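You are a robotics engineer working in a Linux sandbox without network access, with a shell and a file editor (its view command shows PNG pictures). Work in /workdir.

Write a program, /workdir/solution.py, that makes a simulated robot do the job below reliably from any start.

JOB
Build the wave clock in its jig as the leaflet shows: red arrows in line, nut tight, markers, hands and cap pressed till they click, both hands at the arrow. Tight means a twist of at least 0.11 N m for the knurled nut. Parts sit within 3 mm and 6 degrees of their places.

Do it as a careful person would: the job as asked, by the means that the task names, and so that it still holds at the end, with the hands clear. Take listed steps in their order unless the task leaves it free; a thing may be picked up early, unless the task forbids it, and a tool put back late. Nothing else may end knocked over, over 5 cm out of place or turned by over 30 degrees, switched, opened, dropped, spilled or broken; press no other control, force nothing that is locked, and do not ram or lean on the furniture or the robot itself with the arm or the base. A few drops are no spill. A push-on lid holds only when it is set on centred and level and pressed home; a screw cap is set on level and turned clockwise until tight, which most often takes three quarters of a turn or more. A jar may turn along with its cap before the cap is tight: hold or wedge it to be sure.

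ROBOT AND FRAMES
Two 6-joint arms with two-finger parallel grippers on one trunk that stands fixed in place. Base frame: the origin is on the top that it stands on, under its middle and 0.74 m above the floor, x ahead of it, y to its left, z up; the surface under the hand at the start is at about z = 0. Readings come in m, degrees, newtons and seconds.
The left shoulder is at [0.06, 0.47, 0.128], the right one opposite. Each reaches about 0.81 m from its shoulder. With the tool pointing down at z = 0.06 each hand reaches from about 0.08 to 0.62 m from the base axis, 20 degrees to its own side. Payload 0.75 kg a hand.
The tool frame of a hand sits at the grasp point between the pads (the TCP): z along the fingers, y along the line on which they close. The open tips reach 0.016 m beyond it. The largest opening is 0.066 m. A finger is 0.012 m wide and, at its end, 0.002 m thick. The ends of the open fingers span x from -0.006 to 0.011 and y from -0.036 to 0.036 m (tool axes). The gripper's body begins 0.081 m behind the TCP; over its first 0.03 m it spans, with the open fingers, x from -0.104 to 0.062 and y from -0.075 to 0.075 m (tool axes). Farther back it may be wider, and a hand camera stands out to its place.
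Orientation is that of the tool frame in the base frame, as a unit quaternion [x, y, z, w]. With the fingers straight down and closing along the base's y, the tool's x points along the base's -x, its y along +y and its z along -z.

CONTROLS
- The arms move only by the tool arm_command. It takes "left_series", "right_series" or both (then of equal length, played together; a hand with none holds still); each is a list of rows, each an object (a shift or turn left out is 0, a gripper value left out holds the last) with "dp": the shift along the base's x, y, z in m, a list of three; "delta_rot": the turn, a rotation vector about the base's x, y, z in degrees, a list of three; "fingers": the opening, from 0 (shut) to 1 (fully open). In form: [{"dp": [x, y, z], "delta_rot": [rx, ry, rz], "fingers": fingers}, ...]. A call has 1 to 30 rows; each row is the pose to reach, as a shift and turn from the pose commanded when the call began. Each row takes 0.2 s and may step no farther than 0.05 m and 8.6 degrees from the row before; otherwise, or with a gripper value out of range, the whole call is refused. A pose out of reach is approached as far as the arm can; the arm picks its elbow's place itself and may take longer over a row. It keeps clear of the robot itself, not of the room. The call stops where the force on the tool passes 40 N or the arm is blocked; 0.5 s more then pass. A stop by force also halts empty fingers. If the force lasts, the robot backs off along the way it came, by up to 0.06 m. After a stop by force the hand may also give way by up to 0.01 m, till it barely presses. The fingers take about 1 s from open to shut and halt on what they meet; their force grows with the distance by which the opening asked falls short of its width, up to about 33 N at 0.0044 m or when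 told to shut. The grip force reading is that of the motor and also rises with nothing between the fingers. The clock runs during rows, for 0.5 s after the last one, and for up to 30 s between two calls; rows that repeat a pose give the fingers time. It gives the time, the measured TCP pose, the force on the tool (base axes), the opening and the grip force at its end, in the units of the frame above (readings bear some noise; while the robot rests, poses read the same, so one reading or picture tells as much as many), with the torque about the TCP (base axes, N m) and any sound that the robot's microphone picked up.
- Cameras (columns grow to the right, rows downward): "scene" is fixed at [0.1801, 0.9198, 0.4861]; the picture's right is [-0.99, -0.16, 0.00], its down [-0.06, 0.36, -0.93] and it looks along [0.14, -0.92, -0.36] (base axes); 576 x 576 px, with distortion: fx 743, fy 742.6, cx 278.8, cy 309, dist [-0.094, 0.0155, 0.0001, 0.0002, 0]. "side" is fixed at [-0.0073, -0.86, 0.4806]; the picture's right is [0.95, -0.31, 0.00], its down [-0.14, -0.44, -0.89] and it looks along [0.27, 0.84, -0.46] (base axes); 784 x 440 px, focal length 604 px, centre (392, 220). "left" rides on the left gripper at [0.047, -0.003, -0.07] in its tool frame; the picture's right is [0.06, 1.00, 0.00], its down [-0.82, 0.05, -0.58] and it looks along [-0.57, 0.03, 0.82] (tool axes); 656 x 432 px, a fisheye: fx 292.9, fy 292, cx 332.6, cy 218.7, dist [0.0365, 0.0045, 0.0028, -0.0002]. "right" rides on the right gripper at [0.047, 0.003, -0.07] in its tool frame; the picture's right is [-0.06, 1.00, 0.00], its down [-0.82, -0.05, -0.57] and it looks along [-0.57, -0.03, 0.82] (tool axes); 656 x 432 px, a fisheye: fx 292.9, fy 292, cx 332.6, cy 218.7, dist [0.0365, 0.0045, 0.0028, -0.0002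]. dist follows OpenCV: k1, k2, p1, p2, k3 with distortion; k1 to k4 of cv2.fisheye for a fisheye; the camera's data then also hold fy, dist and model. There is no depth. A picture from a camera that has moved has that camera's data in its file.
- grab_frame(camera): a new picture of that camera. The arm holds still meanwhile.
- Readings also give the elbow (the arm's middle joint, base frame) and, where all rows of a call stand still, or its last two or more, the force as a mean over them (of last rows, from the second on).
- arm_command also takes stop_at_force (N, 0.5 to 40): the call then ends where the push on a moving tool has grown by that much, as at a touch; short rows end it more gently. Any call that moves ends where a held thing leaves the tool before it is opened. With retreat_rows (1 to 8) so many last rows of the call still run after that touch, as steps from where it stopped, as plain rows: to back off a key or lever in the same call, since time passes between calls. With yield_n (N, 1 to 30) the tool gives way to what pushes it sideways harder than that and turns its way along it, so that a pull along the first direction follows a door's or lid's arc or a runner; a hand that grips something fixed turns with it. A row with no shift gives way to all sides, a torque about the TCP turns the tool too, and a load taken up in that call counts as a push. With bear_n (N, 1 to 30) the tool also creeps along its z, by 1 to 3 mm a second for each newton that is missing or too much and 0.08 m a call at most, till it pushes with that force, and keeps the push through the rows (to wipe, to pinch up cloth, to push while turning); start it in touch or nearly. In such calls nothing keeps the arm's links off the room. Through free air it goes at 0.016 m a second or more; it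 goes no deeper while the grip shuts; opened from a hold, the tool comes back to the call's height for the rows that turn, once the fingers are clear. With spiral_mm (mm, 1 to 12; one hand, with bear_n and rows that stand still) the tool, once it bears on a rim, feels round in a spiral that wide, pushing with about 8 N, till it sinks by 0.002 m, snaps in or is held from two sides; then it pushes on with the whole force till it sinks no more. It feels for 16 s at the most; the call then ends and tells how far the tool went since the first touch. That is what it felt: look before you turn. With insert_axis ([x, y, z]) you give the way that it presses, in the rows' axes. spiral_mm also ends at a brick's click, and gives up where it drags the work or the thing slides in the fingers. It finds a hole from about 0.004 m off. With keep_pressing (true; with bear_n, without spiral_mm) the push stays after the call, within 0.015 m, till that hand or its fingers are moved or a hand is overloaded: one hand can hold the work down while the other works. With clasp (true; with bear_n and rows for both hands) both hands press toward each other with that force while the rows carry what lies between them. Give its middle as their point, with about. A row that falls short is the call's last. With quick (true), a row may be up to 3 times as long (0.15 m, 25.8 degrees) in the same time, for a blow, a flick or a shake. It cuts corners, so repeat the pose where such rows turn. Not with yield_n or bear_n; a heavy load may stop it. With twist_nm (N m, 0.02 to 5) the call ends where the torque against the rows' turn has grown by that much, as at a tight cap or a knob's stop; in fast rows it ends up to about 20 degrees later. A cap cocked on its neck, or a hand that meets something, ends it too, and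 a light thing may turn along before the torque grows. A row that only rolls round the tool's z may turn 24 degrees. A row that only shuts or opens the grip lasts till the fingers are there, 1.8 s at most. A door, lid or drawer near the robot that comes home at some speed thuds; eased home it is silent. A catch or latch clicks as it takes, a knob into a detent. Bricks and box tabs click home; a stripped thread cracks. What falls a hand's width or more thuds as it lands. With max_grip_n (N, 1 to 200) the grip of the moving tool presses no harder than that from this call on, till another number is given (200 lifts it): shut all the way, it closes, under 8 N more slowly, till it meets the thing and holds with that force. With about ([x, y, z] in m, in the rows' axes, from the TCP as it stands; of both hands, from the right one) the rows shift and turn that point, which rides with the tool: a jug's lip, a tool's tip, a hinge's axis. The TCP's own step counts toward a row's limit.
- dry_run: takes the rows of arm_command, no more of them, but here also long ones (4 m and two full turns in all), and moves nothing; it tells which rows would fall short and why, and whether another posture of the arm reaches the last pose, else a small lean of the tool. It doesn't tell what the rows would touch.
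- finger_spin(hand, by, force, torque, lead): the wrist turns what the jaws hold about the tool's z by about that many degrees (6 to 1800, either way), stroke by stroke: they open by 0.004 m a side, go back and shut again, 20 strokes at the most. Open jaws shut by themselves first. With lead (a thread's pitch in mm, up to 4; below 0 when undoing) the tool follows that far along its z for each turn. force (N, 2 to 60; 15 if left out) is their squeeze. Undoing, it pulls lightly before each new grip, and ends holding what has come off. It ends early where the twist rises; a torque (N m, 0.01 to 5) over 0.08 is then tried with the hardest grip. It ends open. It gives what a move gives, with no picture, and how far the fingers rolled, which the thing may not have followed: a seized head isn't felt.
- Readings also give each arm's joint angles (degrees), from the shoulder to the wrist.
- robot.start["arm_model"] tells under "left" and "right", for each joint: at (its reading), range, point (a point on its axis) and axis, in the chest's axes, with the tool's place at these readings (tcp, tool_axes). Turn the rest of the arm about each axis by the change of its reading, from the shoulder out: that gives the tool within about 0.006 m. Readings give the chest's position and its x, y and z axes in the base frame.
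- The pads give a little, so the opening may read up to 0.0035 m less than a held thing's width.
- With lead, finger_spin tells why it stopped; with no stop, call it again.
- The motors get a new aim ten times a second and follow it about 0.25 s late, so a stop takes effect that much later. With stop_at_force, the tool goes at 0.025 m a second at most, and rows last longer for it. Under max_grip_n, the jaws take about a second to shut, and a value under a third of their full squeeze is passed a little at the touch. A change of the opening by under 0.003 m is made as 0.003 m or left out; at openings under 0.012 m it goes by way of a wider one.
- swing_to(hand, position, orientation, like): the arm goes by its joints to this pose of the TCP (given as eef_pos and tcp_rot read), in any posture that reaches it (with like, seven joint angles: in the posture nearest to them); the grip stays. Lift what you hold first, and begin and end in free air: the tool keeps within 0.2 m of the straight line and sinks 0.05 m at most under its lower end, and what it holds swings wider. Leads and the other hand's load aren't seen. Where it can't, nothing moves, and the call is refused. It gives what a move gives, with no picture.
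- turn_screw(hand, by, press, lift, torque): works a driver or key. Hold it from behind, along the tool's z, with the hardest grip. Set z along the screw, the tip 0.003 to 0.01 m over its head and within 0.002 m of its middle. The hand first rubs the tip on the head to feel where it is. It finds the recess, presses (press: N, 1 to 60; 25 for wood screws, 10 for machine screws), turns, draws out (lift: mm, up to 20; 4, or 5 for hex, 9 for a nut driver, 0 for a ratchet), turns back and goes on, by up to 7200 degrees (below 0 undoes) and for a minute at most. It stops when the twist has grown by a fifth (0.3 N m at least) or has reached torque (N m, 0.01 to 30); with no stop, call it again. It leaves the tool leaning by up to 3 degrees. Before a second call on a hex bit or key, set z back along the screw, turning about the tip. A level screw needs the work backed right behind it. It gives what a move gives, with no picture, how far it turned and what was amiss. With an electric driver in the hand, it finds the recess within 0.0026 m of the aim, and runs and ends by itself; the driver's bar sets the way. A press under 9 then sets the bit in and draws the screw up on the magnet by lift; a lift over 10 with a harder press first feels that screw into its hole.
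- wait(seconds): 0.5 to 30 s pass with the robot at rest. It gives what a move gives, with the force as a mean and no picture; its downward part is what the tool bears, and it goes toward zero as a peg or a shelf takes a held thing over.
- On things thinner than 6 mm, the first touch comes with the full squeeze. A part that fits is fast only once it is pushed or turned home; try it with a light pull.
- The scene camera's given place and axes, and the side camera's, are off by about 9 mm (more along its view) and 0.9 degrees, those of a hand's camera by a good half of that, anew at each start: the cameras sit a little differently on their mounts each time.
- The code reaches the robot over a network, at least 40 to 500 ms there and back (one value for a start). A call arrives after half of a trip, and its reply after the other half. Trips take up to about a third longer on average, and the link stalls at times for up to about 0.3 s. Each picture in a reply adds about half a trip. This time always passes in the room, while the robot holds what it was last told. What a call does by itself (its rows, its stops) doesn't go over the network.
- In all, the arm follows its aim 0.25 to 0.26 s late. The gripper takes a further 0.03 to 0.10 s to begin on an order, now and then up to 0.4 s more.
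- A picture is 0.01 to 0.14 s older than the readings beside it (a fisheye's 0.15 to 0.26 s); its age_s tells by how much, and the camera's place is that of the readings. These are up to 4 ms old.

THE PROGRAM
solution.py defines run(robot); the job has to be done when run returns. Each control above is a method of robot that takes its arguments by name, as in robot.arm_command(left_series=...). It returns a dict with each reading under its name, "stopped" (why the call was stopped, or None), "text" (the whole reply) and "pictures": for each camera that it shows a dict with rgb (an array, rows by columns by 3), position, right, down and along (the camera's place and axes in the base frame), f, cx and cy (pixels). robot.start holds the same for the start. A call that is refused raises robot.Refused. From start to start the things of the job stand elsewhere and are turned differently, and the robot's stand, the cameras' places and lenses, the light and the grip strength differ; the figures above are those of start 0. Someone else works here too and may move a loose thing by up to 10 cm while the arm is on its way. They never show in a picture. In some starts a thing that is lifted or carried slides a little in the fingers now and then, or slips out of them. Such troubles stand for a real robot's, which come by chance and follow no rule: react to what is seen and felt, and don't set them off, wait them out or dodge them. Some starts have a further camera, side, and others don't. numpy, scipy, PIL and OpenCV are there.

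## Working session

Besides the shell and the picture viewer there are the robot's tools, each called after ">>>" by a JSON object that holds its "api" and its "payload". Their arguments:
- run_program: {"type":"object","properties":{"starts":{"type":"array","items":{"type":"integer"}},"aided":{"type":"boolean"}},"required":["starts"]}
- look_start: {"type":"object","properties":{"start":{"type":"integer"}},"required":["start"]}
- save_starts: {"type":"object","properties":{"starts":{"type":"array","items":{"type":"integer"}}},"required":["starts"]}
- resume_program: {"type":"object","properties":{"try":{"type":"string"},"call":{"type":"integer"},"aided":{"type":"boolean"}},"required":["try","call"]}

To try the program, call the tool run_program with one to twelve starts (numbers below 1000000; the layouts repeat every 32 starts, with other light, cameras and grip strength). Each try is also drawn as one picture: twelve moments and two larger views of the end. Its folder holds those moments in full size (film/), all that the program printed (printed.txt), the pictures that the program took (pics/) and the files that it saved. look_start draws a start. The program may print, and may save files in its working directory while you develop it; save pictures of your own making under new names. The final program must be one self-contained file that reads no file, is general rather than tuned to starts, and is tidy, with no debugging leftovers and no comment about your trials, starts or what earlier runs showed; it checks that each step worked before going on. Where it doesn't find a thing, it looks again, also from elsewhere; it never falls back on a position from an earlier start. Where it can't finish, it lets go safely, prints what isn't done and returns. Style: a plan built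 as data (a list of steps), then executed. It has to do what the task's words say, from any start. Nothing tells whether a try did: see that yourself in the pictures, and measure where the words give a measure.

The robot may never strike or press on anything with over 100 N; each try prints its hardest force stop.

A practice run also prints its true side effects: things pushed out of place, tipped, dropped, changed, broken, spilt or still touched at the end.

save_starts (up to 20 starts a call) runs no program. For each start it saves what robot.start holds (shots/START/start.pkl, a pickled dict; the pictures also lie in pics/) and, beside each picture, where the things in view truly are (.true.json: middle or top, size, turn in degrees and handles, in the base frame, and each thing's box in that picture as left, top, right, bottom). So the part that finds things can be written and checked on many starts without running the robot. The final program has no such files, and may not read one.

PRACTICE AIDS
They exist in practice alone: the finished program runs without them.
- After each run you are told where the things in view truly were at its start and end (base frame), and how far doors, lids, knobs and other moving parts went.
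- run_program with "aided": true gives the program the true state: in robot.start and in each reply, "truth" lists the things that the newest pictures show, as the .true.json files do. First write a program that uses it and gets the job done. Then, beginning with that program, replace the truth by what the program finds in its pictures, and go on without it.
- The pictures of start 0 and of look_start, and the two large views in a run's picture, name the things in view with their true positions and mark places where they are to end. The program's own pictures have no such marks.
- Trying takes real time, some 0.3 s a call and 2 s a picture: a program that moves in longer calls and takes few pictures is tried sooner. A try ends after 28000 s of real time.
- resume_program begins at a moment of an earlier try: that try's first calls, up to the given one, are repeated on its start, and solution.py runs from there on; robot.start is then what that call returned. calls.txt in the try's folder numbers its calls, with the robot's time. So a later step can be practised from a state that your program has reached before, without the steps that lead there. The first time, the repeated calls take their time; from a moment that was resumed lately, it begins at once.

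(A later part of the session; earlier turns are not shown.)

View /workdir/tmp/m.png

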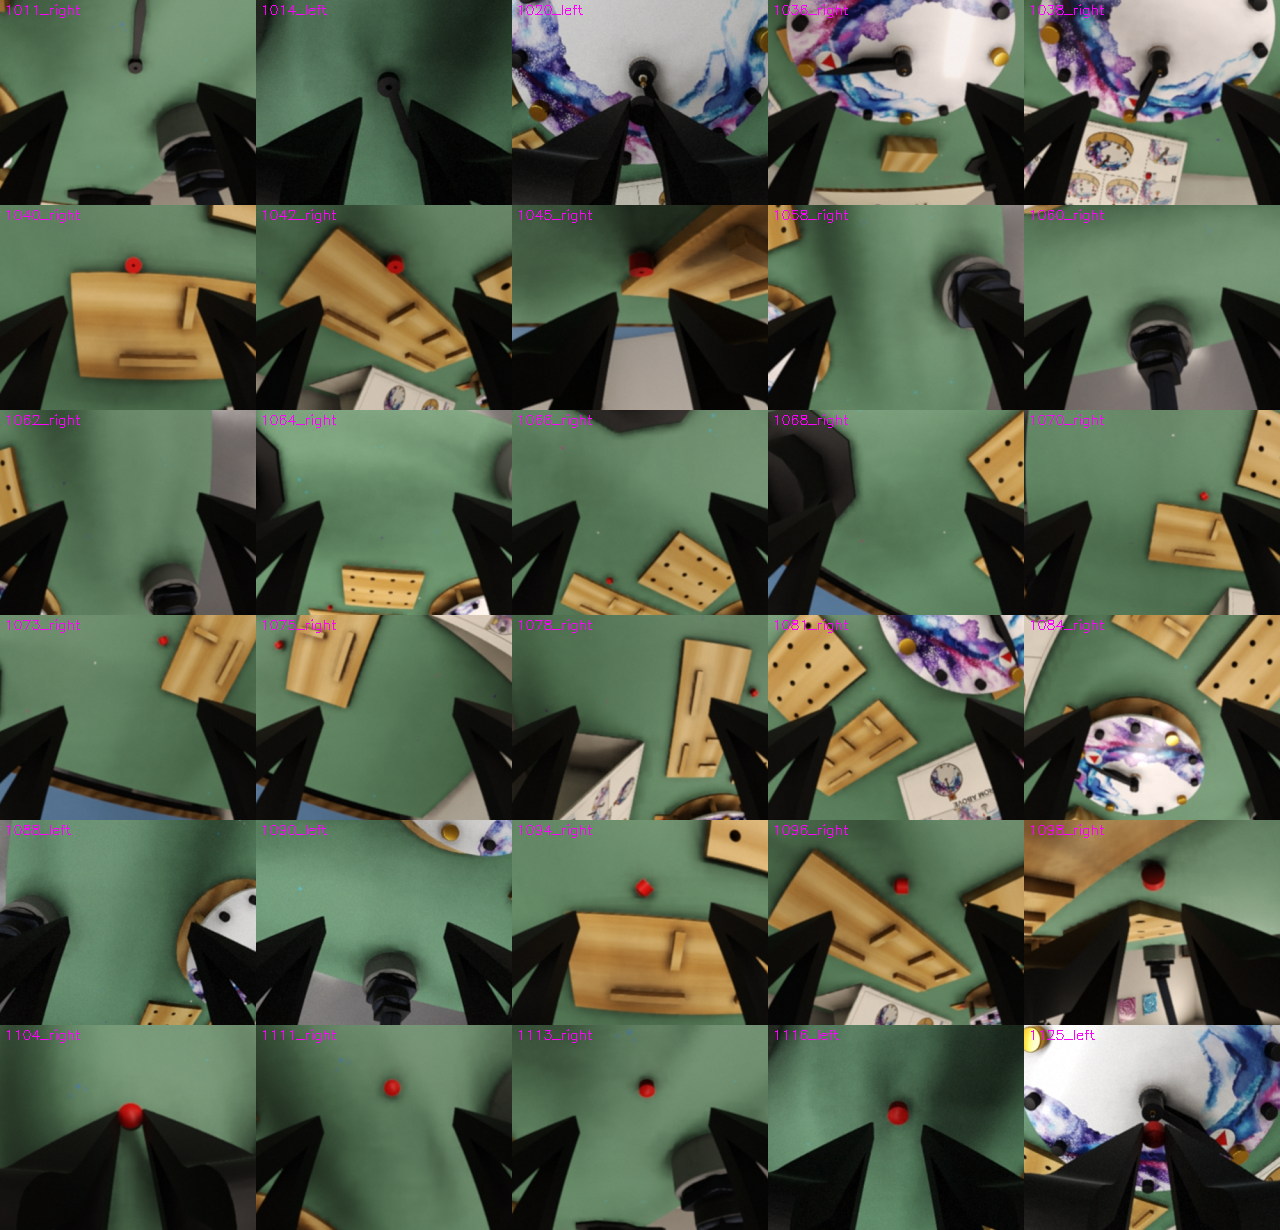

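```bash
cd /workdir; ls; wc -l src/*.py; cat src/i_stock.py
```

```text
build.sh
dev
mont.py
pics
runs
shots
solution.py
src
start0
tmp
   149 src/a_geometry.py
   226 src/b_camera.py
   134 src/c_calibration.py
   152 src/d_landmarks.py
   184 src/e_arm.py
   137 src/f_parts.py
    62 src/g_room.py
   219 src/h_bench.py
   198 src/i_stock.py
   376 src/j_handling.py
   546 src/k_job.py
  2383 total


# ---------------------------------------------------------------- finding the parts

CELL = 0.002
GONE, PLAUSIBLE, SURE = 0.33, 0.5, 0.66
BENCH_AREA = ((-0.05, 0.7), (-0.6, 0.56))
TRAY_SLOTS = {RUBBER: (-0.09, -0.025, 0), BRASS: (-0.03, -0.025, 0), NUT: (0.03, -0.025, 0), MINUTE: (-0.1, 0.025, 0), HOUR: (0.025, 0.025, 0)}
# Places that the survey looks at, and by which arm; those of the second round only if something is still missing.
SURVEY = [[('right', 0.1, -0.03), ('right', 0.06, -0.2), ('right', 0.2, -0.36), ('right', 0.38, -0.38), ('right', 0.56, -0.3), ('right', 0.4, -0.08), ('left', 0.14, 0.08)],
          [('left', 0.3, 0.05), ('left', 0.44, 0.2), ('left', 0.3, 0.36), ('left', 0.08, 0.2), ('right', 0.25, -0.15), ('right', 0.44, -0.2), ('right', 0.4, -0.5)]]


def likeness(kind, pose, views):
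    """How much more of a part's colour the views show inside its outline than around it."""
    scores = []
    for picture, camera in views:
        hulls = [cv2.convexHull(camera.project(pose(solid)).astype(np.float32))[:, 0] for solid in kind.solids[:1 if kind is MOVEMENT else None]]
        corner = np.vstack(hulls).min(0).round() - 10
        width, height = np.minimum(np.vstack(hulls).max(0) - corner + 10, 700).astype(int)
        inside = np.zeros((height, width), np.uint8)
        for hull in hulls:
            cv2.fillConvexPoly(inside, ((hull - corner) * 16).round().astype(np.int32), 1, cv2.LINE_8, 4)
        away = cv2.distanceTransform(1 - inside, cv2.DIST_L2, 3)
        pixels = np.dstack(np.meshgrid(np.arange(width), np.arange(height))) + corner
        tone, clear = sample(picture.layer(kind.tone), pixels), sample(picture.layer('clear'), pixels) > 0.99
        inner, ring = clear & (inside > 0), clear & (away > 1.2) & (away < 5)
        if inner.sum() > 20 and ring.sum() > 20:
            scores.append(tone[inner].mean() - tone[ring].mean())
    return float(np.mean(scores)) if scores else 0.0


def bore_evidence(pose, views):
    """How far the views bear out which way up the cap is: a dark dot marks its bore, and its dome has none."""
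    scores, around = [], heading(np.arange(0, 360, 30.0))
    for picture, camera in views:
        facing = unit(pose.p - camera.p) @ pose.R[:, 2]
        end = pose @ level(Z * CAP.height * (facing < 0))
        light = sample(picture.layer('light'), camera.project(end(around * np.array([0.3, 1, 1.7, 4])[:, None, None] * MM)))
        scores.append(facing * (0.7 - min(1, light[:3].min() / max(np.median(light[3]), 1e-3))))
    return 0.3 * float(np.mean(scores)) - 0.05


def footprint(kind, yaw):
    """A filter that answers to a part's shape, seen from above, in a map of its colour."""
    solids = kind.solids[:2 if kind in HANDS else 1]
    reach = int(max(norm(solid[:, :2]).max() for solid in solids) / CELL) + 6
    inside = np.zeros((2 * reach + 1,) * 2, np.uint8)
    for solid in solids:
        cv2.fillConvexPoly(inside, cv2.convexHull(((level([0, 0, 0], yaw)(solid)[:, 1::-1] / CELL + reach) * 16).astype(np.int32)), 1, cv2.LINE_8, 4)
    away = cv2.distanceTransform(1 - inside, cv2.DIST_L2, 3)
    ring = (away > 1.5) & (away < 4)
    return (inside / inside.sum() - ring / ring.sum()).astype(np.float32)


def attitudes_at_rest(kind, yaw):
    """The ways in which a part can lie."""
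    if kind is MOVEMENT:
        return [turn(Z * (yaw + k)) for k in (0, 90, 180, 270)]
    if kind in POINTED:
        return [turn(Z * yaw), turn(Z * yaw) @ turn(X * 180) @ turn(Y * -np.degrees(0.0065 / kind.solids[1][:, 0].max()))]
    tilts, sided = {LARGE: (44, 90), SMALL: (53, 90), CAP: (90, 140), NUT: (90,)}.get(kind, ()), kind in PUSH_FITS
    return [np.eye(3)] + [turn(X * 180)] * sided + [turn(Z * k) @ turn(Y * tilt) for tilt in tilts for k in range(0, 360 if sided else 180, 45)]


def overlap(a, b):
    return min(solid.distance(second.middle[None])[0] - second.kind.width / 4 for first, second in ((a, b), (b, a)) for solid in first.solids()) < 0


class Stock(Bench):
    """The bench with its loose parts."""

    def loose(self, kind=None):
        return [part for part in self.parts if not part.fitted and kind in (None, part.kind)]

    def missing(self, kind):
        return KIT[kind] - sum(part.kind is kind for part in self.parts) - sum(bool(arm.load) and arm.load.part.kind is kind for arm in self.arms.values())

    def floor(self, points, margin=0.0):
        """The height of the surface, parts aside, under each point or within a margin of it."""
        flat = np.reshape(points, (-1, 3)) * [1, 1, 0] + Z * 0.003
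        return np.max([(top.distance(flat) < margin) * 2 * top.half[2] for top in self.surfaces()], axis=0).reshape(np.shape(points)[:-1])

    def on_board(self, name, point):
        return bool(Solid(self.places[name], *BOARDS[name]).distance(point[None] * [1, 1, 0] + Z * 0.003)[0] < 0)

    def best_views(self, pictures, point, count=3):
        """The nearest views of a point that differ in direction."""
        chosen = []
        for picture, camera in sorted(map(self.view, pictures), key=lambda view: norm(view[1].p - point)):
            around = camera.project(point + 0.008 * heading(np.arange(0, 360, 90.0)))
            sight = unit(camera.p - point)
            if sample(picture.layer('clear'), around).min() > 0.99 and sight[2] > 0.45 and all(angle_between(sight, c.p - point) > 10 for _, c in chosen):
                chosen.append((picture, camera))
            if len(chosen) == count:
                break
        return chosen

    def examine(self, kind, place, yaw, pictures, known=None):
        """How well, from 0 to 1, a part of this kind explains the pictures of a place, and in what pose; no pose if they do not show the place."""
        def tried(start, favour):
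            fit = fit_part(kind, start, (4, 4, 0.15, 0.3, 0.3, 15 if kind in POINTED or 10 < start.tilt < 170 else 0.01), views, 0.005)
            favour += bore_evidence(fit.pose, views) if kind is CAP else 0.03 * (start.tilt < 10)
            return (fit.support + likeness(kind, fit.pose, views)) / 2 + favour, fit.pose

        place = np.array([*place[:2], self.floor(place, 0.003)])
        views = self.best_views(pictures, place + Z * 0.008)
        if not views:
            return 0.0, None
        holes = list(self.places['rack'](RACK_HOLES)) + [self.places['dial'](dial_hole(hour)) for hour in HOURS if 'dial' in self.places]
        starts = [kind.resting(place, R) for R in attitudes_at_rest(kind, yaw)]
        results = [tried(Pose(hole), 0.1) for hole in holes if kind.peg and norm((hole - place)[:2]) < 0.006]
        if known and min(abs(start.tilt - known.tilt) for start in starts) < 5:
            results.append(tried(known, 0))
        if kind is CAP:
            results += [tried(start, 0) for start in starts]
        elif max((score for score, _ in results), default=0) < 0.8:
            results += [tried(start, 0) for start in starts[:2] + sorted(starts[2:], key=lambda start: -likeness(kind, start, views))[:5]]
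        return max(results, key=lambda result: result[0])

    def tone_maps(self, pictures, cells):
        """For each colour, the share of the pictures that show it just above each cell."""
        cells = cells + Z * (self.floor(cells) + 0.006)[..., None]
        count = np.zeros(cells.shape[:2], np.float32)
        totals = {tone: count.copy() for tone in {'bench'} | {kind.tone for kind in KIT}}
        for picture, camera in map(self.view, pictures):
            pixels, sight = camera.project(cells), camera.p - cells
            weight = sample(picture.layer('clear'), pixels) * (sight[..., 2] > 0.55 * norm(sight)) * (norm(sight) < 0.45)
            count += weight
            for tone, total in totals.items():
                total += weight * sample(picture.layer(tone), pixels)
        return {tone: total / np.maximum(count, 1) for tone, total in totals.items()}

    def open_ground(self, cells, bench):
        """Which cells are on the table, but neither under the robot, the leaflet or a known part, nor on a red arrow."""
        flat, floor, table = cells.reshape(-1, 3), self.floor(cells).ravel(), np.zeros(bench.shape, np.uint8)
        ground = np.argwhere((bench > 0.5) | (floor.reshape(bench.shape) > 0))[:, ::-1].astype(np.int32)
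        if len(ground):
            cv2.fillConvexPoly(table, cv2.convexHull(ground), 1)
        arrows = [pillar(self.places[name](X * radius) * [1, 1, 0], 0.01, 1) for name, radius in (('jig', 0.13), ('dial', 0.07)) if name in self.places]
        free = np.min([solid.distance(flat) for solid in [TRUNK_FOOT] + PEDESTALS + arrows], axis=0) > 0.008
        if 'leaflet' in self.places:
            x, y, _ = self.places['leaflet'].inverse()(flat).T
            free &= (x < -0.005) | (np.abs(y) > LEAFLET_LENGTH / 2 + 0.02)
        for solid in (solid for part in self.parts for solid in part.solids()):
            near = norm(flat[:, :2] - solid.foot.p[:2]) < 2 * norm(solid.half) + 0.01
            free[near] &= np.min([solid.distance(flat[near] + Z * (floor[near, None] + z)) for z in (0.002, 0.009)], axis=0) > 0.003
        return free.reshape(bench.shape) & ndimage.binary_erosion(table, iterations=8)

    def candidates(self, kind, cells, tones, allowed):
        """Places, each with a yaw, at which a part of this kind may be: its slot in the tray, then where its colour and shape show best."""
        if kind in TRAY_SLOTS:
            slot = self.places['tray'] @ level(TRAY_SLOTS[kind])
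            if np.any(allowed & (norm(cells - slot.p) < CELL)):
                yield slot.p, slot.yaw
        yaws = range(0, 90, 10) if kind is MOVEMENT else range(0, 360, 6) if kind in POINTED else [0]
        answers = np.array([cv2.filter2D(tones, -1, footprint(kind, yaw), borderType=cv2.BORDER_REPLICATE) for yaw in yaws])
        peaks = answers.max(0) * allowed
        while peaks.max() > 0.22:
            at = np.unravel_index(peaks.argmax(), peaks.shape)
            peaks *= norm(cells - cells[at]) > 0.9 * kind.width
            yield cells[at], yaws[answers[:, at[0], at[1]].argmax()]

    def enter(self, part):
        if self.missing(part.kind) and not any(overlap(part, other) for other in self.parts):
            self.parts.append(part)

    def take_stock(self, pictures, centre=(0.3, 0.0), radius=0.7):
        """Brings the list of loose parts within a radius of a centre up to date with the pictures."""
        for part in self.loose():
            if norm(part.middle[:2] - centre[:2]) < radius:
                score, pose = self.examine(part.kind, part.middle, part.pose.yaw, pictures, part.pose)
                part.pose = pose or part.pose
                if pose and score < GONE:
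                    self.parts.remove(part)
        xs, ys = (np.arange(max(c - radius - 0.03, low), min(c + radius + 0.03, high), CELL) for c, (low, high) in zip(centre, BENCH_AREA))
        cells = np.stack(np.meshgrid(xs, ys, [0], indexing='ij'), -1)[:, :, 0]
        maps, doubtful = self.tone_maps(pictures, cells), []
        for kind in filter(self.missing, KIT):
            allowed = self.open_ground(cells, maps['bench']) & (norm(cells[..., :2] - centre[:2]) < radius)
            for place, yaw in itertools.islice(self.candidates(kind, cells, maps[kind.tone], allowed), self.missing(kind) + 7):
                score, pose = self.examine(kind, place, yaw, pictures)
                if score > SURE:
                    self.enter(Part(kind, pose))
                elif score > PLAUSIBLE:
                    doubtful.append((score, Part(kind, pose)))
                if not self.missing(kind):
                    break
        for _, part in sorted(doubtful, key=lambda pair: -pair[0]):
            self.enter(part)

    def survey(self, kinds, pictures=()):
        """Looks over the bench until all parts of these kinds are known."""
        for places in SURVEY:
            pictures = [*pictures, *(picture for side, x, y in places for picture in self.looks(self.arms[side], np.array([x, y, 0]), 0.28, 2, WIDE_VIEWS))]
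            self.take_stock(pictures)
            if not any(map(self.missing, kinds)):
                return
```

```bash
cd /workdir; cat src/j_handling.py
```

```text
# ---------------------------------------------------------------- taking and carrying parts

# A landmark counts as seen in its place if this share of its edges is found.
SEEN = 0.4
DEPTHS = (0.006, 0.0045, 0.0035, 0.0025, 0.0015, 0.0005, -0.0005)
# The room that a hand should keep at its sides and below it: what is wished for first, what just suffices last.
MARGINS = ((0.003, 0.0009), (0.0007, 0.0009), (0.0007, -0.0001))
# How far a part may be tipped when it is let go of on the table. From an angle at which it cannot rest, it falls back to the one before.
RELEASE_TILTS = {LARGE: (0, 44, 90, 108), SMALL: (0, 90, 108), CAP: (0, 20, 90, 108)}
SPINS = [level([0, 0, 0], yaw) for yaw in range(0, 360, 15)]


def hold(kind, pitch, depth, yaw=0.0):
    """A part's pose in the tool's frame when the fingertips reach depth beyond its middle."""
    R = attitude(yaw, pitch)
    return Pose(Z * kind.height / 2 - R @ [PAD_MIDDLE, 0, TIP - depth], R).inverse()


def grip_yaws(kind):
    """From which sides a part may be gripped. A clock hand's hub has eight flats and turns in the fingers unless it is held by them."""
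    return (22.5, -22.5, 157.5, -157.5) if kind in HANDS else (0, 90, 180, 270) if kind is MOVEMENT else (0,)


def spun(kind, pose):
    """The poses that are all the same to a part."""
    return [pose] if kind in POINTED else [pose @ spin for spin in SPINS]


def opening_for(kind):
    return min(FULL_OPENING, kind.width + 0.013)


def strain(arm, tool, most_lean=46.0):
    """How awkward a pose near a surface is for an arm; infinite if it will not do."""
    lean = np.degrees(np.arccos(np.clip(-tool.R[2, 2], -1, 1)))
    q = arm.joints(tool) if lean < most_lean and abs(tool.R[2, 1]) < 0.12 else None
    if not in_range(q) or q[2] < 42 or max(abs(q[3]), abs(q[5])) > 150:
        return np.inf
    return (lean / 20) ** 2 + (max(0, 68 - q[2]) / 14) ** 2 + (q[3] / 60) ** 2 + (max(0, 40 - abs(q[4])) / 12) ** 2 + (q[5] / 100) ** 2


@dataclass
class Load:
    """What a hand holds: the part, its pose in the tool's frame, its goal in the frame of the place named base, and the tool's pose when it took it."""
    part: Part
    held: Pose
    base: str
    goal: Pose
    final: bool = True
    origin: Pose = None
    setbacks: int = 0

    def points(self):
        return self.held(np.vstack([solid[::len(solid) // 16 + 1] for solid in self.part.kind.solids]))


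class Handler(Stock):
    """Takes parts from wherever they lie and brings them to where they are wanted."""

    def fits_in(self, tool, opening, solids, aside, below):
        """Whether the hand keeps these margins from the solids."""
        points = hand_points(opening)
        return gap(solids, tool.shifted(Z * aside)(points), 0.04 * (TIP - points[:, 2])) > aside + below

    def deepest_grips(self, arm, ranked, grip, solids, aside, below):
        """For each depth of grip, the least awkward of the ranked poses of a part at which the hand fits in, open and shut."""
        kind, best = grip.args[0], {}
        depths = [depth for depth in DEPTHS[::-1] if depth + kind.height / 2 > 0.0009]
        for cost, pose in ranked:
            if self.headroom(arm, pose @ grip(0.003).inverse()) < 0.012:
                continue
            for depth in (depth for depth in depths if depth not in best):
                tool = pose @ grip(depth).inverse()
                if not self.fits_in(tool, opening_for(kind), solids, aside, below) or not self.fits_in(tool, kind.width - 0.002, solids, 0.0007, below):
                    break
                best[depth] = cost, pose
            if len(best) == len(depths) or (best and cost > min(best.values(), key=lambda pair: pair[0])[0] + 1.5):
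                break
        return best

    def passable(self, arm, *tools):
        """Whether an arm has routes to just above one tool pose after the other."""
        stops = [arm.pose] + [tool.shifted(Z * 0.02) for tool in tools]
        return all(self.route(arm, a, b) for a, b in zip(stops, stops[1:]))

    def plan_move(self, part, base, goals, final=True, taken_as=None):
        """The arm, its pose at the part and the load with which a loose part is best taken to one of the goals; None if there is no way."""
        kind, place = part.kind, self.places[base]
        solids, options = self.solids([part]) + part.solids()[1:], []
        fitting_lean = 11 if kind in HANDS else 31
        for arm, pitch, yaw in itertools.product(self.arms.values(), range(-180, 180, 5), grip_yaws(kind)):
            tool, ends = hold(kind, pitch, 0.003, yaw).inverse(), []
            for poses, most_lean in ((spun(kind, taken_as or part.pose), 57), ((place @ goal for goal in goals), fitting_lean if final else 57)):
                costs = ((strain(arm, pose @ tool, most_lean), pose) for pose in poses)
                ends.append(sorted((pair for pair in costs if pair[0] < np.inf), key=lambda pair: pair[0]))
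                if not ends[-1]:
                    break
            else:
                options.append((ends[0][0][0] + ends[1][0][0], arm, partial(hold, kind, pitch, yaw=yaw), ends))
        options.sort(key=lambda option: option[0])
        for margins in MARGINS:
            best = (np.inf, None)
            for bound, arm, grip, (sources, targets) in options:
                if bound >= best[0] or (best[1] and bound > options[0][0] + 4):
                    break
                takes = self.deepest_grips(arm, sources, grip, solids, *margins)
                for depth, (cost, goal) in (self.deepest_grips(arm, targets, grip, solids, *margins) if takes else {}).items():
                    cost += takes[depth][0] + (DEPTHS[0] - depth) / 0.0012 if depth in takes else np.inf
                    if cost < best[0] and self.passable(arm, takes[depth][1] @ grip(depth).inverse(), goal @ grip(depth).inverse()):
                        best = cost, (arm, takes[depth][1] @ grip(depth).inverse(), Load(part, grip(depth), base, place.inverse() @ goal, final))
            if best[1]:
                return best[1]
        return None

    def nearest_arm(self, point):
        return min(self.arms.values(), key=lambda arm: norm(point - SHOULDER[arm.side]) - 0.1 * (arm is self.right))

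    def close_views(self, point, distance=0.15, arm=None):
        return list(self.looks(arm or self.nearest_arm(point), point, distance, 2, CLOSE_VIEWS, 20))

    def inspect(self, part):
        """Looks closely at a loose part and at what lies round it; tells whether it is still there, and searches nearby if not."""
        middle = part.middle
        pictures = self.close_views(middle, 0.19 if part.kind in POINTED else 0.15)
        for name in BOARDS:
            if self.on_board(name, middle) and self.refit(name, pictures) < SEEN:
                self.find_again(name)
        self.take_stock(pictures, middle, 0.055)
        if self.missing(part.kind):
            self.take_stock(list(self.looks(self.nearest_arm(middle), middle, 0.27, 4, WIDE_VIEWS, 8)), middle, 0.14)
        return part in self.parts

    def locate(self, kind, near):
        """A loose part of this kind, freshly inspected; the bench is searched if none is known."""
        for _ in range(KIT[kind] + 2):
            if not self.loose(kind):
                self.survey([kind])
            if not self.loose(kind):
                break
            part = min(self.loose(kind), key=lambda part: norm(part.middle - near))
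            if self.inspect(part):
                return part
        raise Setback(f'no {kind.name} was found')

    def refit(self, name, pictures):
        """Brings a landmark's place up to date with pictures; gives the share of its edges that they show."""
        old, shape = self.places[name], SHAPES[name]
        if name == 'dial':
            taken = {hour: part for hour in HOURS for part in self.parts if norm(old(dial_hole(hour)) - part.pose.p) < 0.012}
            marked = [hour for hour, part in taken.items() if part.fitted and part.kind is SMALL]
            shape = partial(shape, hours=[hour for hour in HOURS if hour not in taken], centre=False, marked=marked)
        best = None
        for yaw in (0, 3, -3, 6, -6, 9, -9):
            fit = fit_shape(shape, old.turned(Z * yaw), (2, 2, 0.3, 0.1, 0.1, 1.5), list(map(self.view, pictures)))
            if best is None or fit.support > best.support + 0.15:
                best = fit
            if best.support > 0.6:
                break
        if best.support > SEEN and best.count >= 25:
            self.shift(name, level([*best.pose.p[:2], old.p[2]], best.pose.yaw))
        return best.support

    def find_again(self, name):
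        """Searches for a landmark that has been moved."""
        if name == self.clock_base and any(part.fitted for part in self.parts):
            raise Setback('the clock is not seen in its place')
        self.shift(name, self.find_landmark(name)[0])
        self.refit(name, self.close_views(self.places[name].p, 0.2))

    def shift(self, name, pose):
        """Puts a landmark, and what it carries, at a new pose."""
        change, self.places[name] = pose @ self.places[name].inverse(), pose
        if name == self.clock_base:
            for part in self.parts:
                part.pose = change @ part.pose if part.fitted else part.pose

    def take(self, arm, tool, load):
        """Picks up a part with the tool at the given pose, as corrected by a last look."""
        part, kind = load.part, load.part.kind
        self.travel(arm, tool.shifted(Z * 0.02), opening=opening_for(kind), rest=STILL)
        swivel = 2 if kind in POINTED or 10 < part.pose.tilt < 170 else 0.01
        starts = [part.pose.shifted(by) for by in (0 * X, *0.003 * heading(np.arange(0, 360, 90.0)))]
        views = [self.view(arm.look())]
        fit = best_fit(kind, starts, (2, 2, 0.01, 0.01, 0.01, swivel), views, 0.003)
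        if fit.support > 0.45:
            tool, part.pose = fit.pose @ part.pose.inverse() @ tool, fit.pose
        elif likeness(kind, part.pose, views) < 0.25:
            raise Setback(f'the {kind.name} is no longer where it was seen')
        arm.settle(tool.shifted(Z * 0.02), 0.001, 0.002)
        arm.go(tool, step=0.007)
        arm.settle(tool, 0.001, 0.0008, 3)
        if (tool(PINCH) - part.pose.p)[2] > max(0, kind.height - 0.0025):
            arm.go(tool.shifted(-Z * 0.001), free=False)
        self.parts.remove(part)
        if not self.grip(arm, kind, 0.0 if load.final else 0.006):
            self.let_go(arm)
            raise Setback(f'the {kind.name} was not gripped')
        load.held.p += (arm.pose.inverse() @ tool @ load.held).p * [1, 0, 1] - load.held.p * [1, 0, 1]
        arm.load, load.origin = load, tool
        arm.go(tool.shifted(Z * 0.02), step=0.008)

    def grip(self, arm, kind, askew):
        """Shuts the fingers, anew if they stay wider than the part by more than askew; tells whether they hold it."""
        for _ in range(3):
            arm.fingers(0, 6, max_grip_n=6 if kind is RUBBER else 200)
            if arm.width < kind.width + askew:
                return arm.width > kind.width - 0.005
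            arm.fingers(min(FULL_OPENING, arm.width + 0.005), 4)
        return False

    def let_go(self, arm, rise=0.025):
        """Opens the fingers, a little at first, and lifts them clear."""
        width = arm.load.part.kind.width if arm.load else arm.width
        arm.fingers(min(FULL_OPENING, width + 0.003), 2)
        arm.fingers(min(FULL_OPENING, width + 0.011), 2)
        arm.load = None
        arm.go(arm.pose.shifted(Z * rise), step=0.009, free=False)

    def check_grip(self, arm):
        kind = arm.load.part.kind
        if arm.width < kind.width - 0.005:
            arm.load = None
            raise Setback(f'the {kind.name} has slipped out of the fingers')

    def measure_load(self, arm, picture):
        """Finds how the part sits between the fingers; it may have slid or turned. Tells whether the picture shows it."""
        load, kind = arm.load, arm.load.part.kind
        self.check_grip(arm)
        up = unit(load.held.R[:, 2] * [1, 0, 1])
        frame = Pose(load.held.p, np.column_stack([np.cross(Y, up), Y, up]))
        views = [(picture, self.cal.camera(picture).at(frame.inverse() @ self.cal.mount(arm.side)))]
        start, down = frame.inverse() @ load.held, -(arm.pose.R @ frame.R)[2]
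        sigma = (0.4, 0.3, 4, 0.3, 0.4 if kind is MOVEMENT else 1.5, 0.6 if kind in HANDS else 0.3)
        fit = best_fit(kind, [start.shifted(down * slide) for slide in (0, 0.0035, 0.007, -0.0035, -0.007)], sigma, views, 0.003)
        if fit.support > 0.4:
            load.held = frame @ fit.pose
        return fit.support > 0.4

    def aim(self, arm):
        """The tool pose that puts the load at its goal."""
        return self.places[arm.load.base] @ arm.load.goal @ arm.load.held.inverse()

    def deliver(self, arm, above):
        """Brings the load over its goal, where both are measured once more; gives the tool pose that puts it there."""
        self.travel(arm, self.aim(arm).shifted(Z * above), rest=STILL)
        base, picture = arm.load.base, arm.look()
        self.measure_load(arm, picture)
        if base in SHAPES and self.refit(base, [picture]) < SEEN / 2:
            if self.refit(base, self.close_views(self.places[base].p, 0.2, arm)) < SEEN:
                self.find_again(base)
            self.travel(arm, self.aim(arm).shifted(Z * above))
        return self.aim(arm)

    def set_down(self, arm):
        """Leaves the load at its goal as a loose part."""
        part, tool = arm.load.part, self.deliver(arm, 0.02)
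        arm.settle(tool.shifted(Z * 0.007), 0.0007 if arm.load.base == 'rack' else 0.003, 0.0015)
        arm.lower(tool, 0.002)
        part.pose = self.places[arm.load.base] @ arm.load.goal
        self.let_go(arm)
        self.parts.append(part)

    def occupied(self, without):
        """What a part that is laid on the table has to keep clear of."""
        return self.solids([without])[1:] + self.tall_solids() + [pillar(self.places['jig'].p, 2 * DIAL_RADIUS + 0.02, 0.06), pillar([0, 0, 0], 0.17, 1)]

    def free_spots(self, without):
        """Bare places on the table that both arms reach."""
        spots = np.array([[x, y, 0] for x in np.arange(0.04, 0.46, 0.015) for y in np.arange(-0.24, 0.25, 0.015)])
        room = np.min([solid.distance(spots + Z * 0.004) for solid in self.occupied(without)], axis=0)
        merit = 4 * np.minimum(room, 0.045) - np.maximum(0.55, np.max([norm((spots - SHOULDER[side])[:, :2]) for side in SIDES], axis=0))
        for _ in range(3):
            spot = spots[merit.argmax()]
            merit[norm(spots - spot) < 0.04] = -9
            yield spot

    def staging_goals(self, part):
        """Where a part can be put so that it is easier to fit, best first: upright in the rack or on the table, else less tipped, else better turned."""
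        kind, rack, tilt = part.kind, self.places['rack'], part.pose.tilt
        if kind is SMALL and (tilt > 10 or norm((part.middle - self.places['jig'].p)[:2]) < JIG_RADIUS + 0.04):
            room = {tuple(hole): min(0.06, *(norm(other.middle - rack(hole)) for other in self.parts)) for hole in RACK_HOLES}
            yield 'rack', [Pose(hole + Z * 0.0015) @ spin for hole in sorted(room, key=room.get)[-4:] if room[hole] > 0.02 for spin in SPINS]
        occupied, corners, better = self.occupied(part), np.vstack(kind.solids), []
        for wanted, spot in itertools.product((wanted for wanted in RELEASE_TILTS.get(kind, (0,)) if wanted < tilt + 10), self.free_spots(part)):
            goals = [kind.resting(spot + Z * 0.0003, spin.R @ turn(Y * wanted * sign)) for spin in SPINS for sign in {1, -1 if wanted else 1}]
            goals = [goal for goal in goals if gap(occupied, goal(corners)) > 0.008]
            if wanted <= max(0, tilt - 10):
                better += goals
            elif self.plan_move(part, 'table', goals, False):
                goals = [goal for goal in goals if self.plan_move(part, 'table', [pose for pose in better if norm(pose.p - spot) < 0.02], False, goal)]
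            yield 'table', goals

    def restage(self, part):
        """Puts a part where it is easier to fit. One that cannot be taken across its axis is at least moved, taken like a ball."""
        ways = ((base, goals, None) for base, goals in self.staging_goals(part))
        if part.pose.tilt > 10 and part.kind not in POINTED:
            ball = level(part.middle - Z * part.kind.height / 2)
            lift = ball.p[2] - self.floor(ball.p) + 0.001
            ways = itertools.chain(ways, (('table', spun(part.kind, level(spot + Z * lift)), ball) for spot in self.free_spots(part)))
        for base, goals, taken_as in ways:
            move = self.plan_move(part, base, goals, False, taken_as)
            if move:
                self.take(*move)
                return self.set_down(move[0])
        raise Setback(f'the {part.kind.name} lies where no hand can take it')

    def lay_aside(self, arm):
        """Stands the load on a free place on the table, however it sits in the fingers."""
        load, solids = arm.load, self.solids()
        load.part.pose = arm.pose @ load.held
        for base, goals in self.staging_goals(load.part):
            tools = [goal @ load.held.inverse() for goal in goals if base == 'table']
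            for tool in sorted((tool for tool in tools if strain(arm, tool, 57) < np.inf), key=partial(strain, arm, most_lean=57)):
                tool = tool.shifted(Z * max(0, 0.0015 - tool(hand_points(arm.width))[:, 2].min()))
                if self.fits_in(tool, opening_for(load.part.kind), solids, 0.003, 0) and self.headroom(arm, tool) > 0.012:
                    load.base, load.goal, load.final = base, tool @ load.held, False
                    return self.set_down(arm)
        raise Setback(f'there is no room to lay the {load.part.kind.name} aside')

    def fetch(self, kind, base, goal):
        """The arm that holds a part of this kind such that it can be brought to the goal."""
        for arm in self.arms.values():
            if arm.load and arm.load.final:
                return arm
            if arm.load:
                self.set_down(arm)
        part = self.locate(kind, self.places[base](goal.p))
        for _ in range(7):
            move = self.plan_move(part, base, spun(kind, goal))
            if move:
                self.take(*move)
                return move[0]
            self.restage(part)
            part = self.locate(kind, part.middle)
        raise Setback(f'no hand can bring the {kind.name} to its place')

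    def tips_on(self, point, opening, without=()):
        """The arm and the tool pose with which the fingertips best rest on a point from above."""
        solids, options = self.solids(without), []
        for arm, pitch, yaw in itertools.product((arm for arm in self.arms.values() if not arm.load), range(0, 31, 6), range(0, 360, 15)):
            R = attitude(yaw, pitch)
            tool = Pose(point - R @ [0.0086 if pitch else 0.0036, 0, TIP], R)
            options.append((strain(arm, tool) + norm(arm.pose.p - tool.p) * 10 + norm(turn_of(arm.pose.R @ R.T)) / 40, arm, tool))
        for cost, arm, tool in sorted(options, key=lambda option: option[0]):
            if cost < np.inf and self.fits_in(tool.shifted(Z * 0.002), opening, solids, 0, 0.0009) and self.headroom(arm, tool) > 0.012:
                return arm, tool
        raise Setback(f'no hand can press on {point.round(3)}')

    def bear(self, arm, tool, at, forces, lowest):
        """Pushes down with one force after the other, until something snaps home or the tool has sunk to the lowest height."""
        clicks = sum(self.clicks)
        for force in forces:
            arm.push(tool, force * np.array([0.5, 0.7, 0.85, 1, 1, 1]), at)
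            if sum(self.clicks) > clicks or arm.cut_short or arm.pose.p[2] < lowest:
                return

    def press(self, point, opening, forces, above=0.012, without=()):
        """Presses down on a point with the fingertips and lifts them off again; gives how much higher they came to rest."""
        arm, tool = self.tips_on(point, opening, without)
        over, at = tool.shifted(Z * above), tool.inverse()(point)
        if norm(arm.pose.p - over.p) < 0.03 and norm(turn_of(arm.pose.R @ over.R.T)) < 10:
            arm.go(over, step=0.015)
        else:
            self.travel(arm, over)
        arm.fingers(opening, 4, max_grip_n=200)
        arm.settle(over, 0.001, 0.003)
        arm.go(tool.shifted(Z * 0.001), step=0.006, free=False)
        self.bear(arm, tool, at, forces, tool.p[2] - 0.004)
        height, here = arm.pose.p[2] - tool.p[2], Pose([*arm.pose.p[:2], tool.p[2]], tool.R)
        arm.push(here, (4, 0), at)
        if arm.width > opening + 0.003:
            arm.fingers(arm.width + 0.008)
        arm.go(here.shifted(Z * above), step=0.01, free=False)
        return height
```

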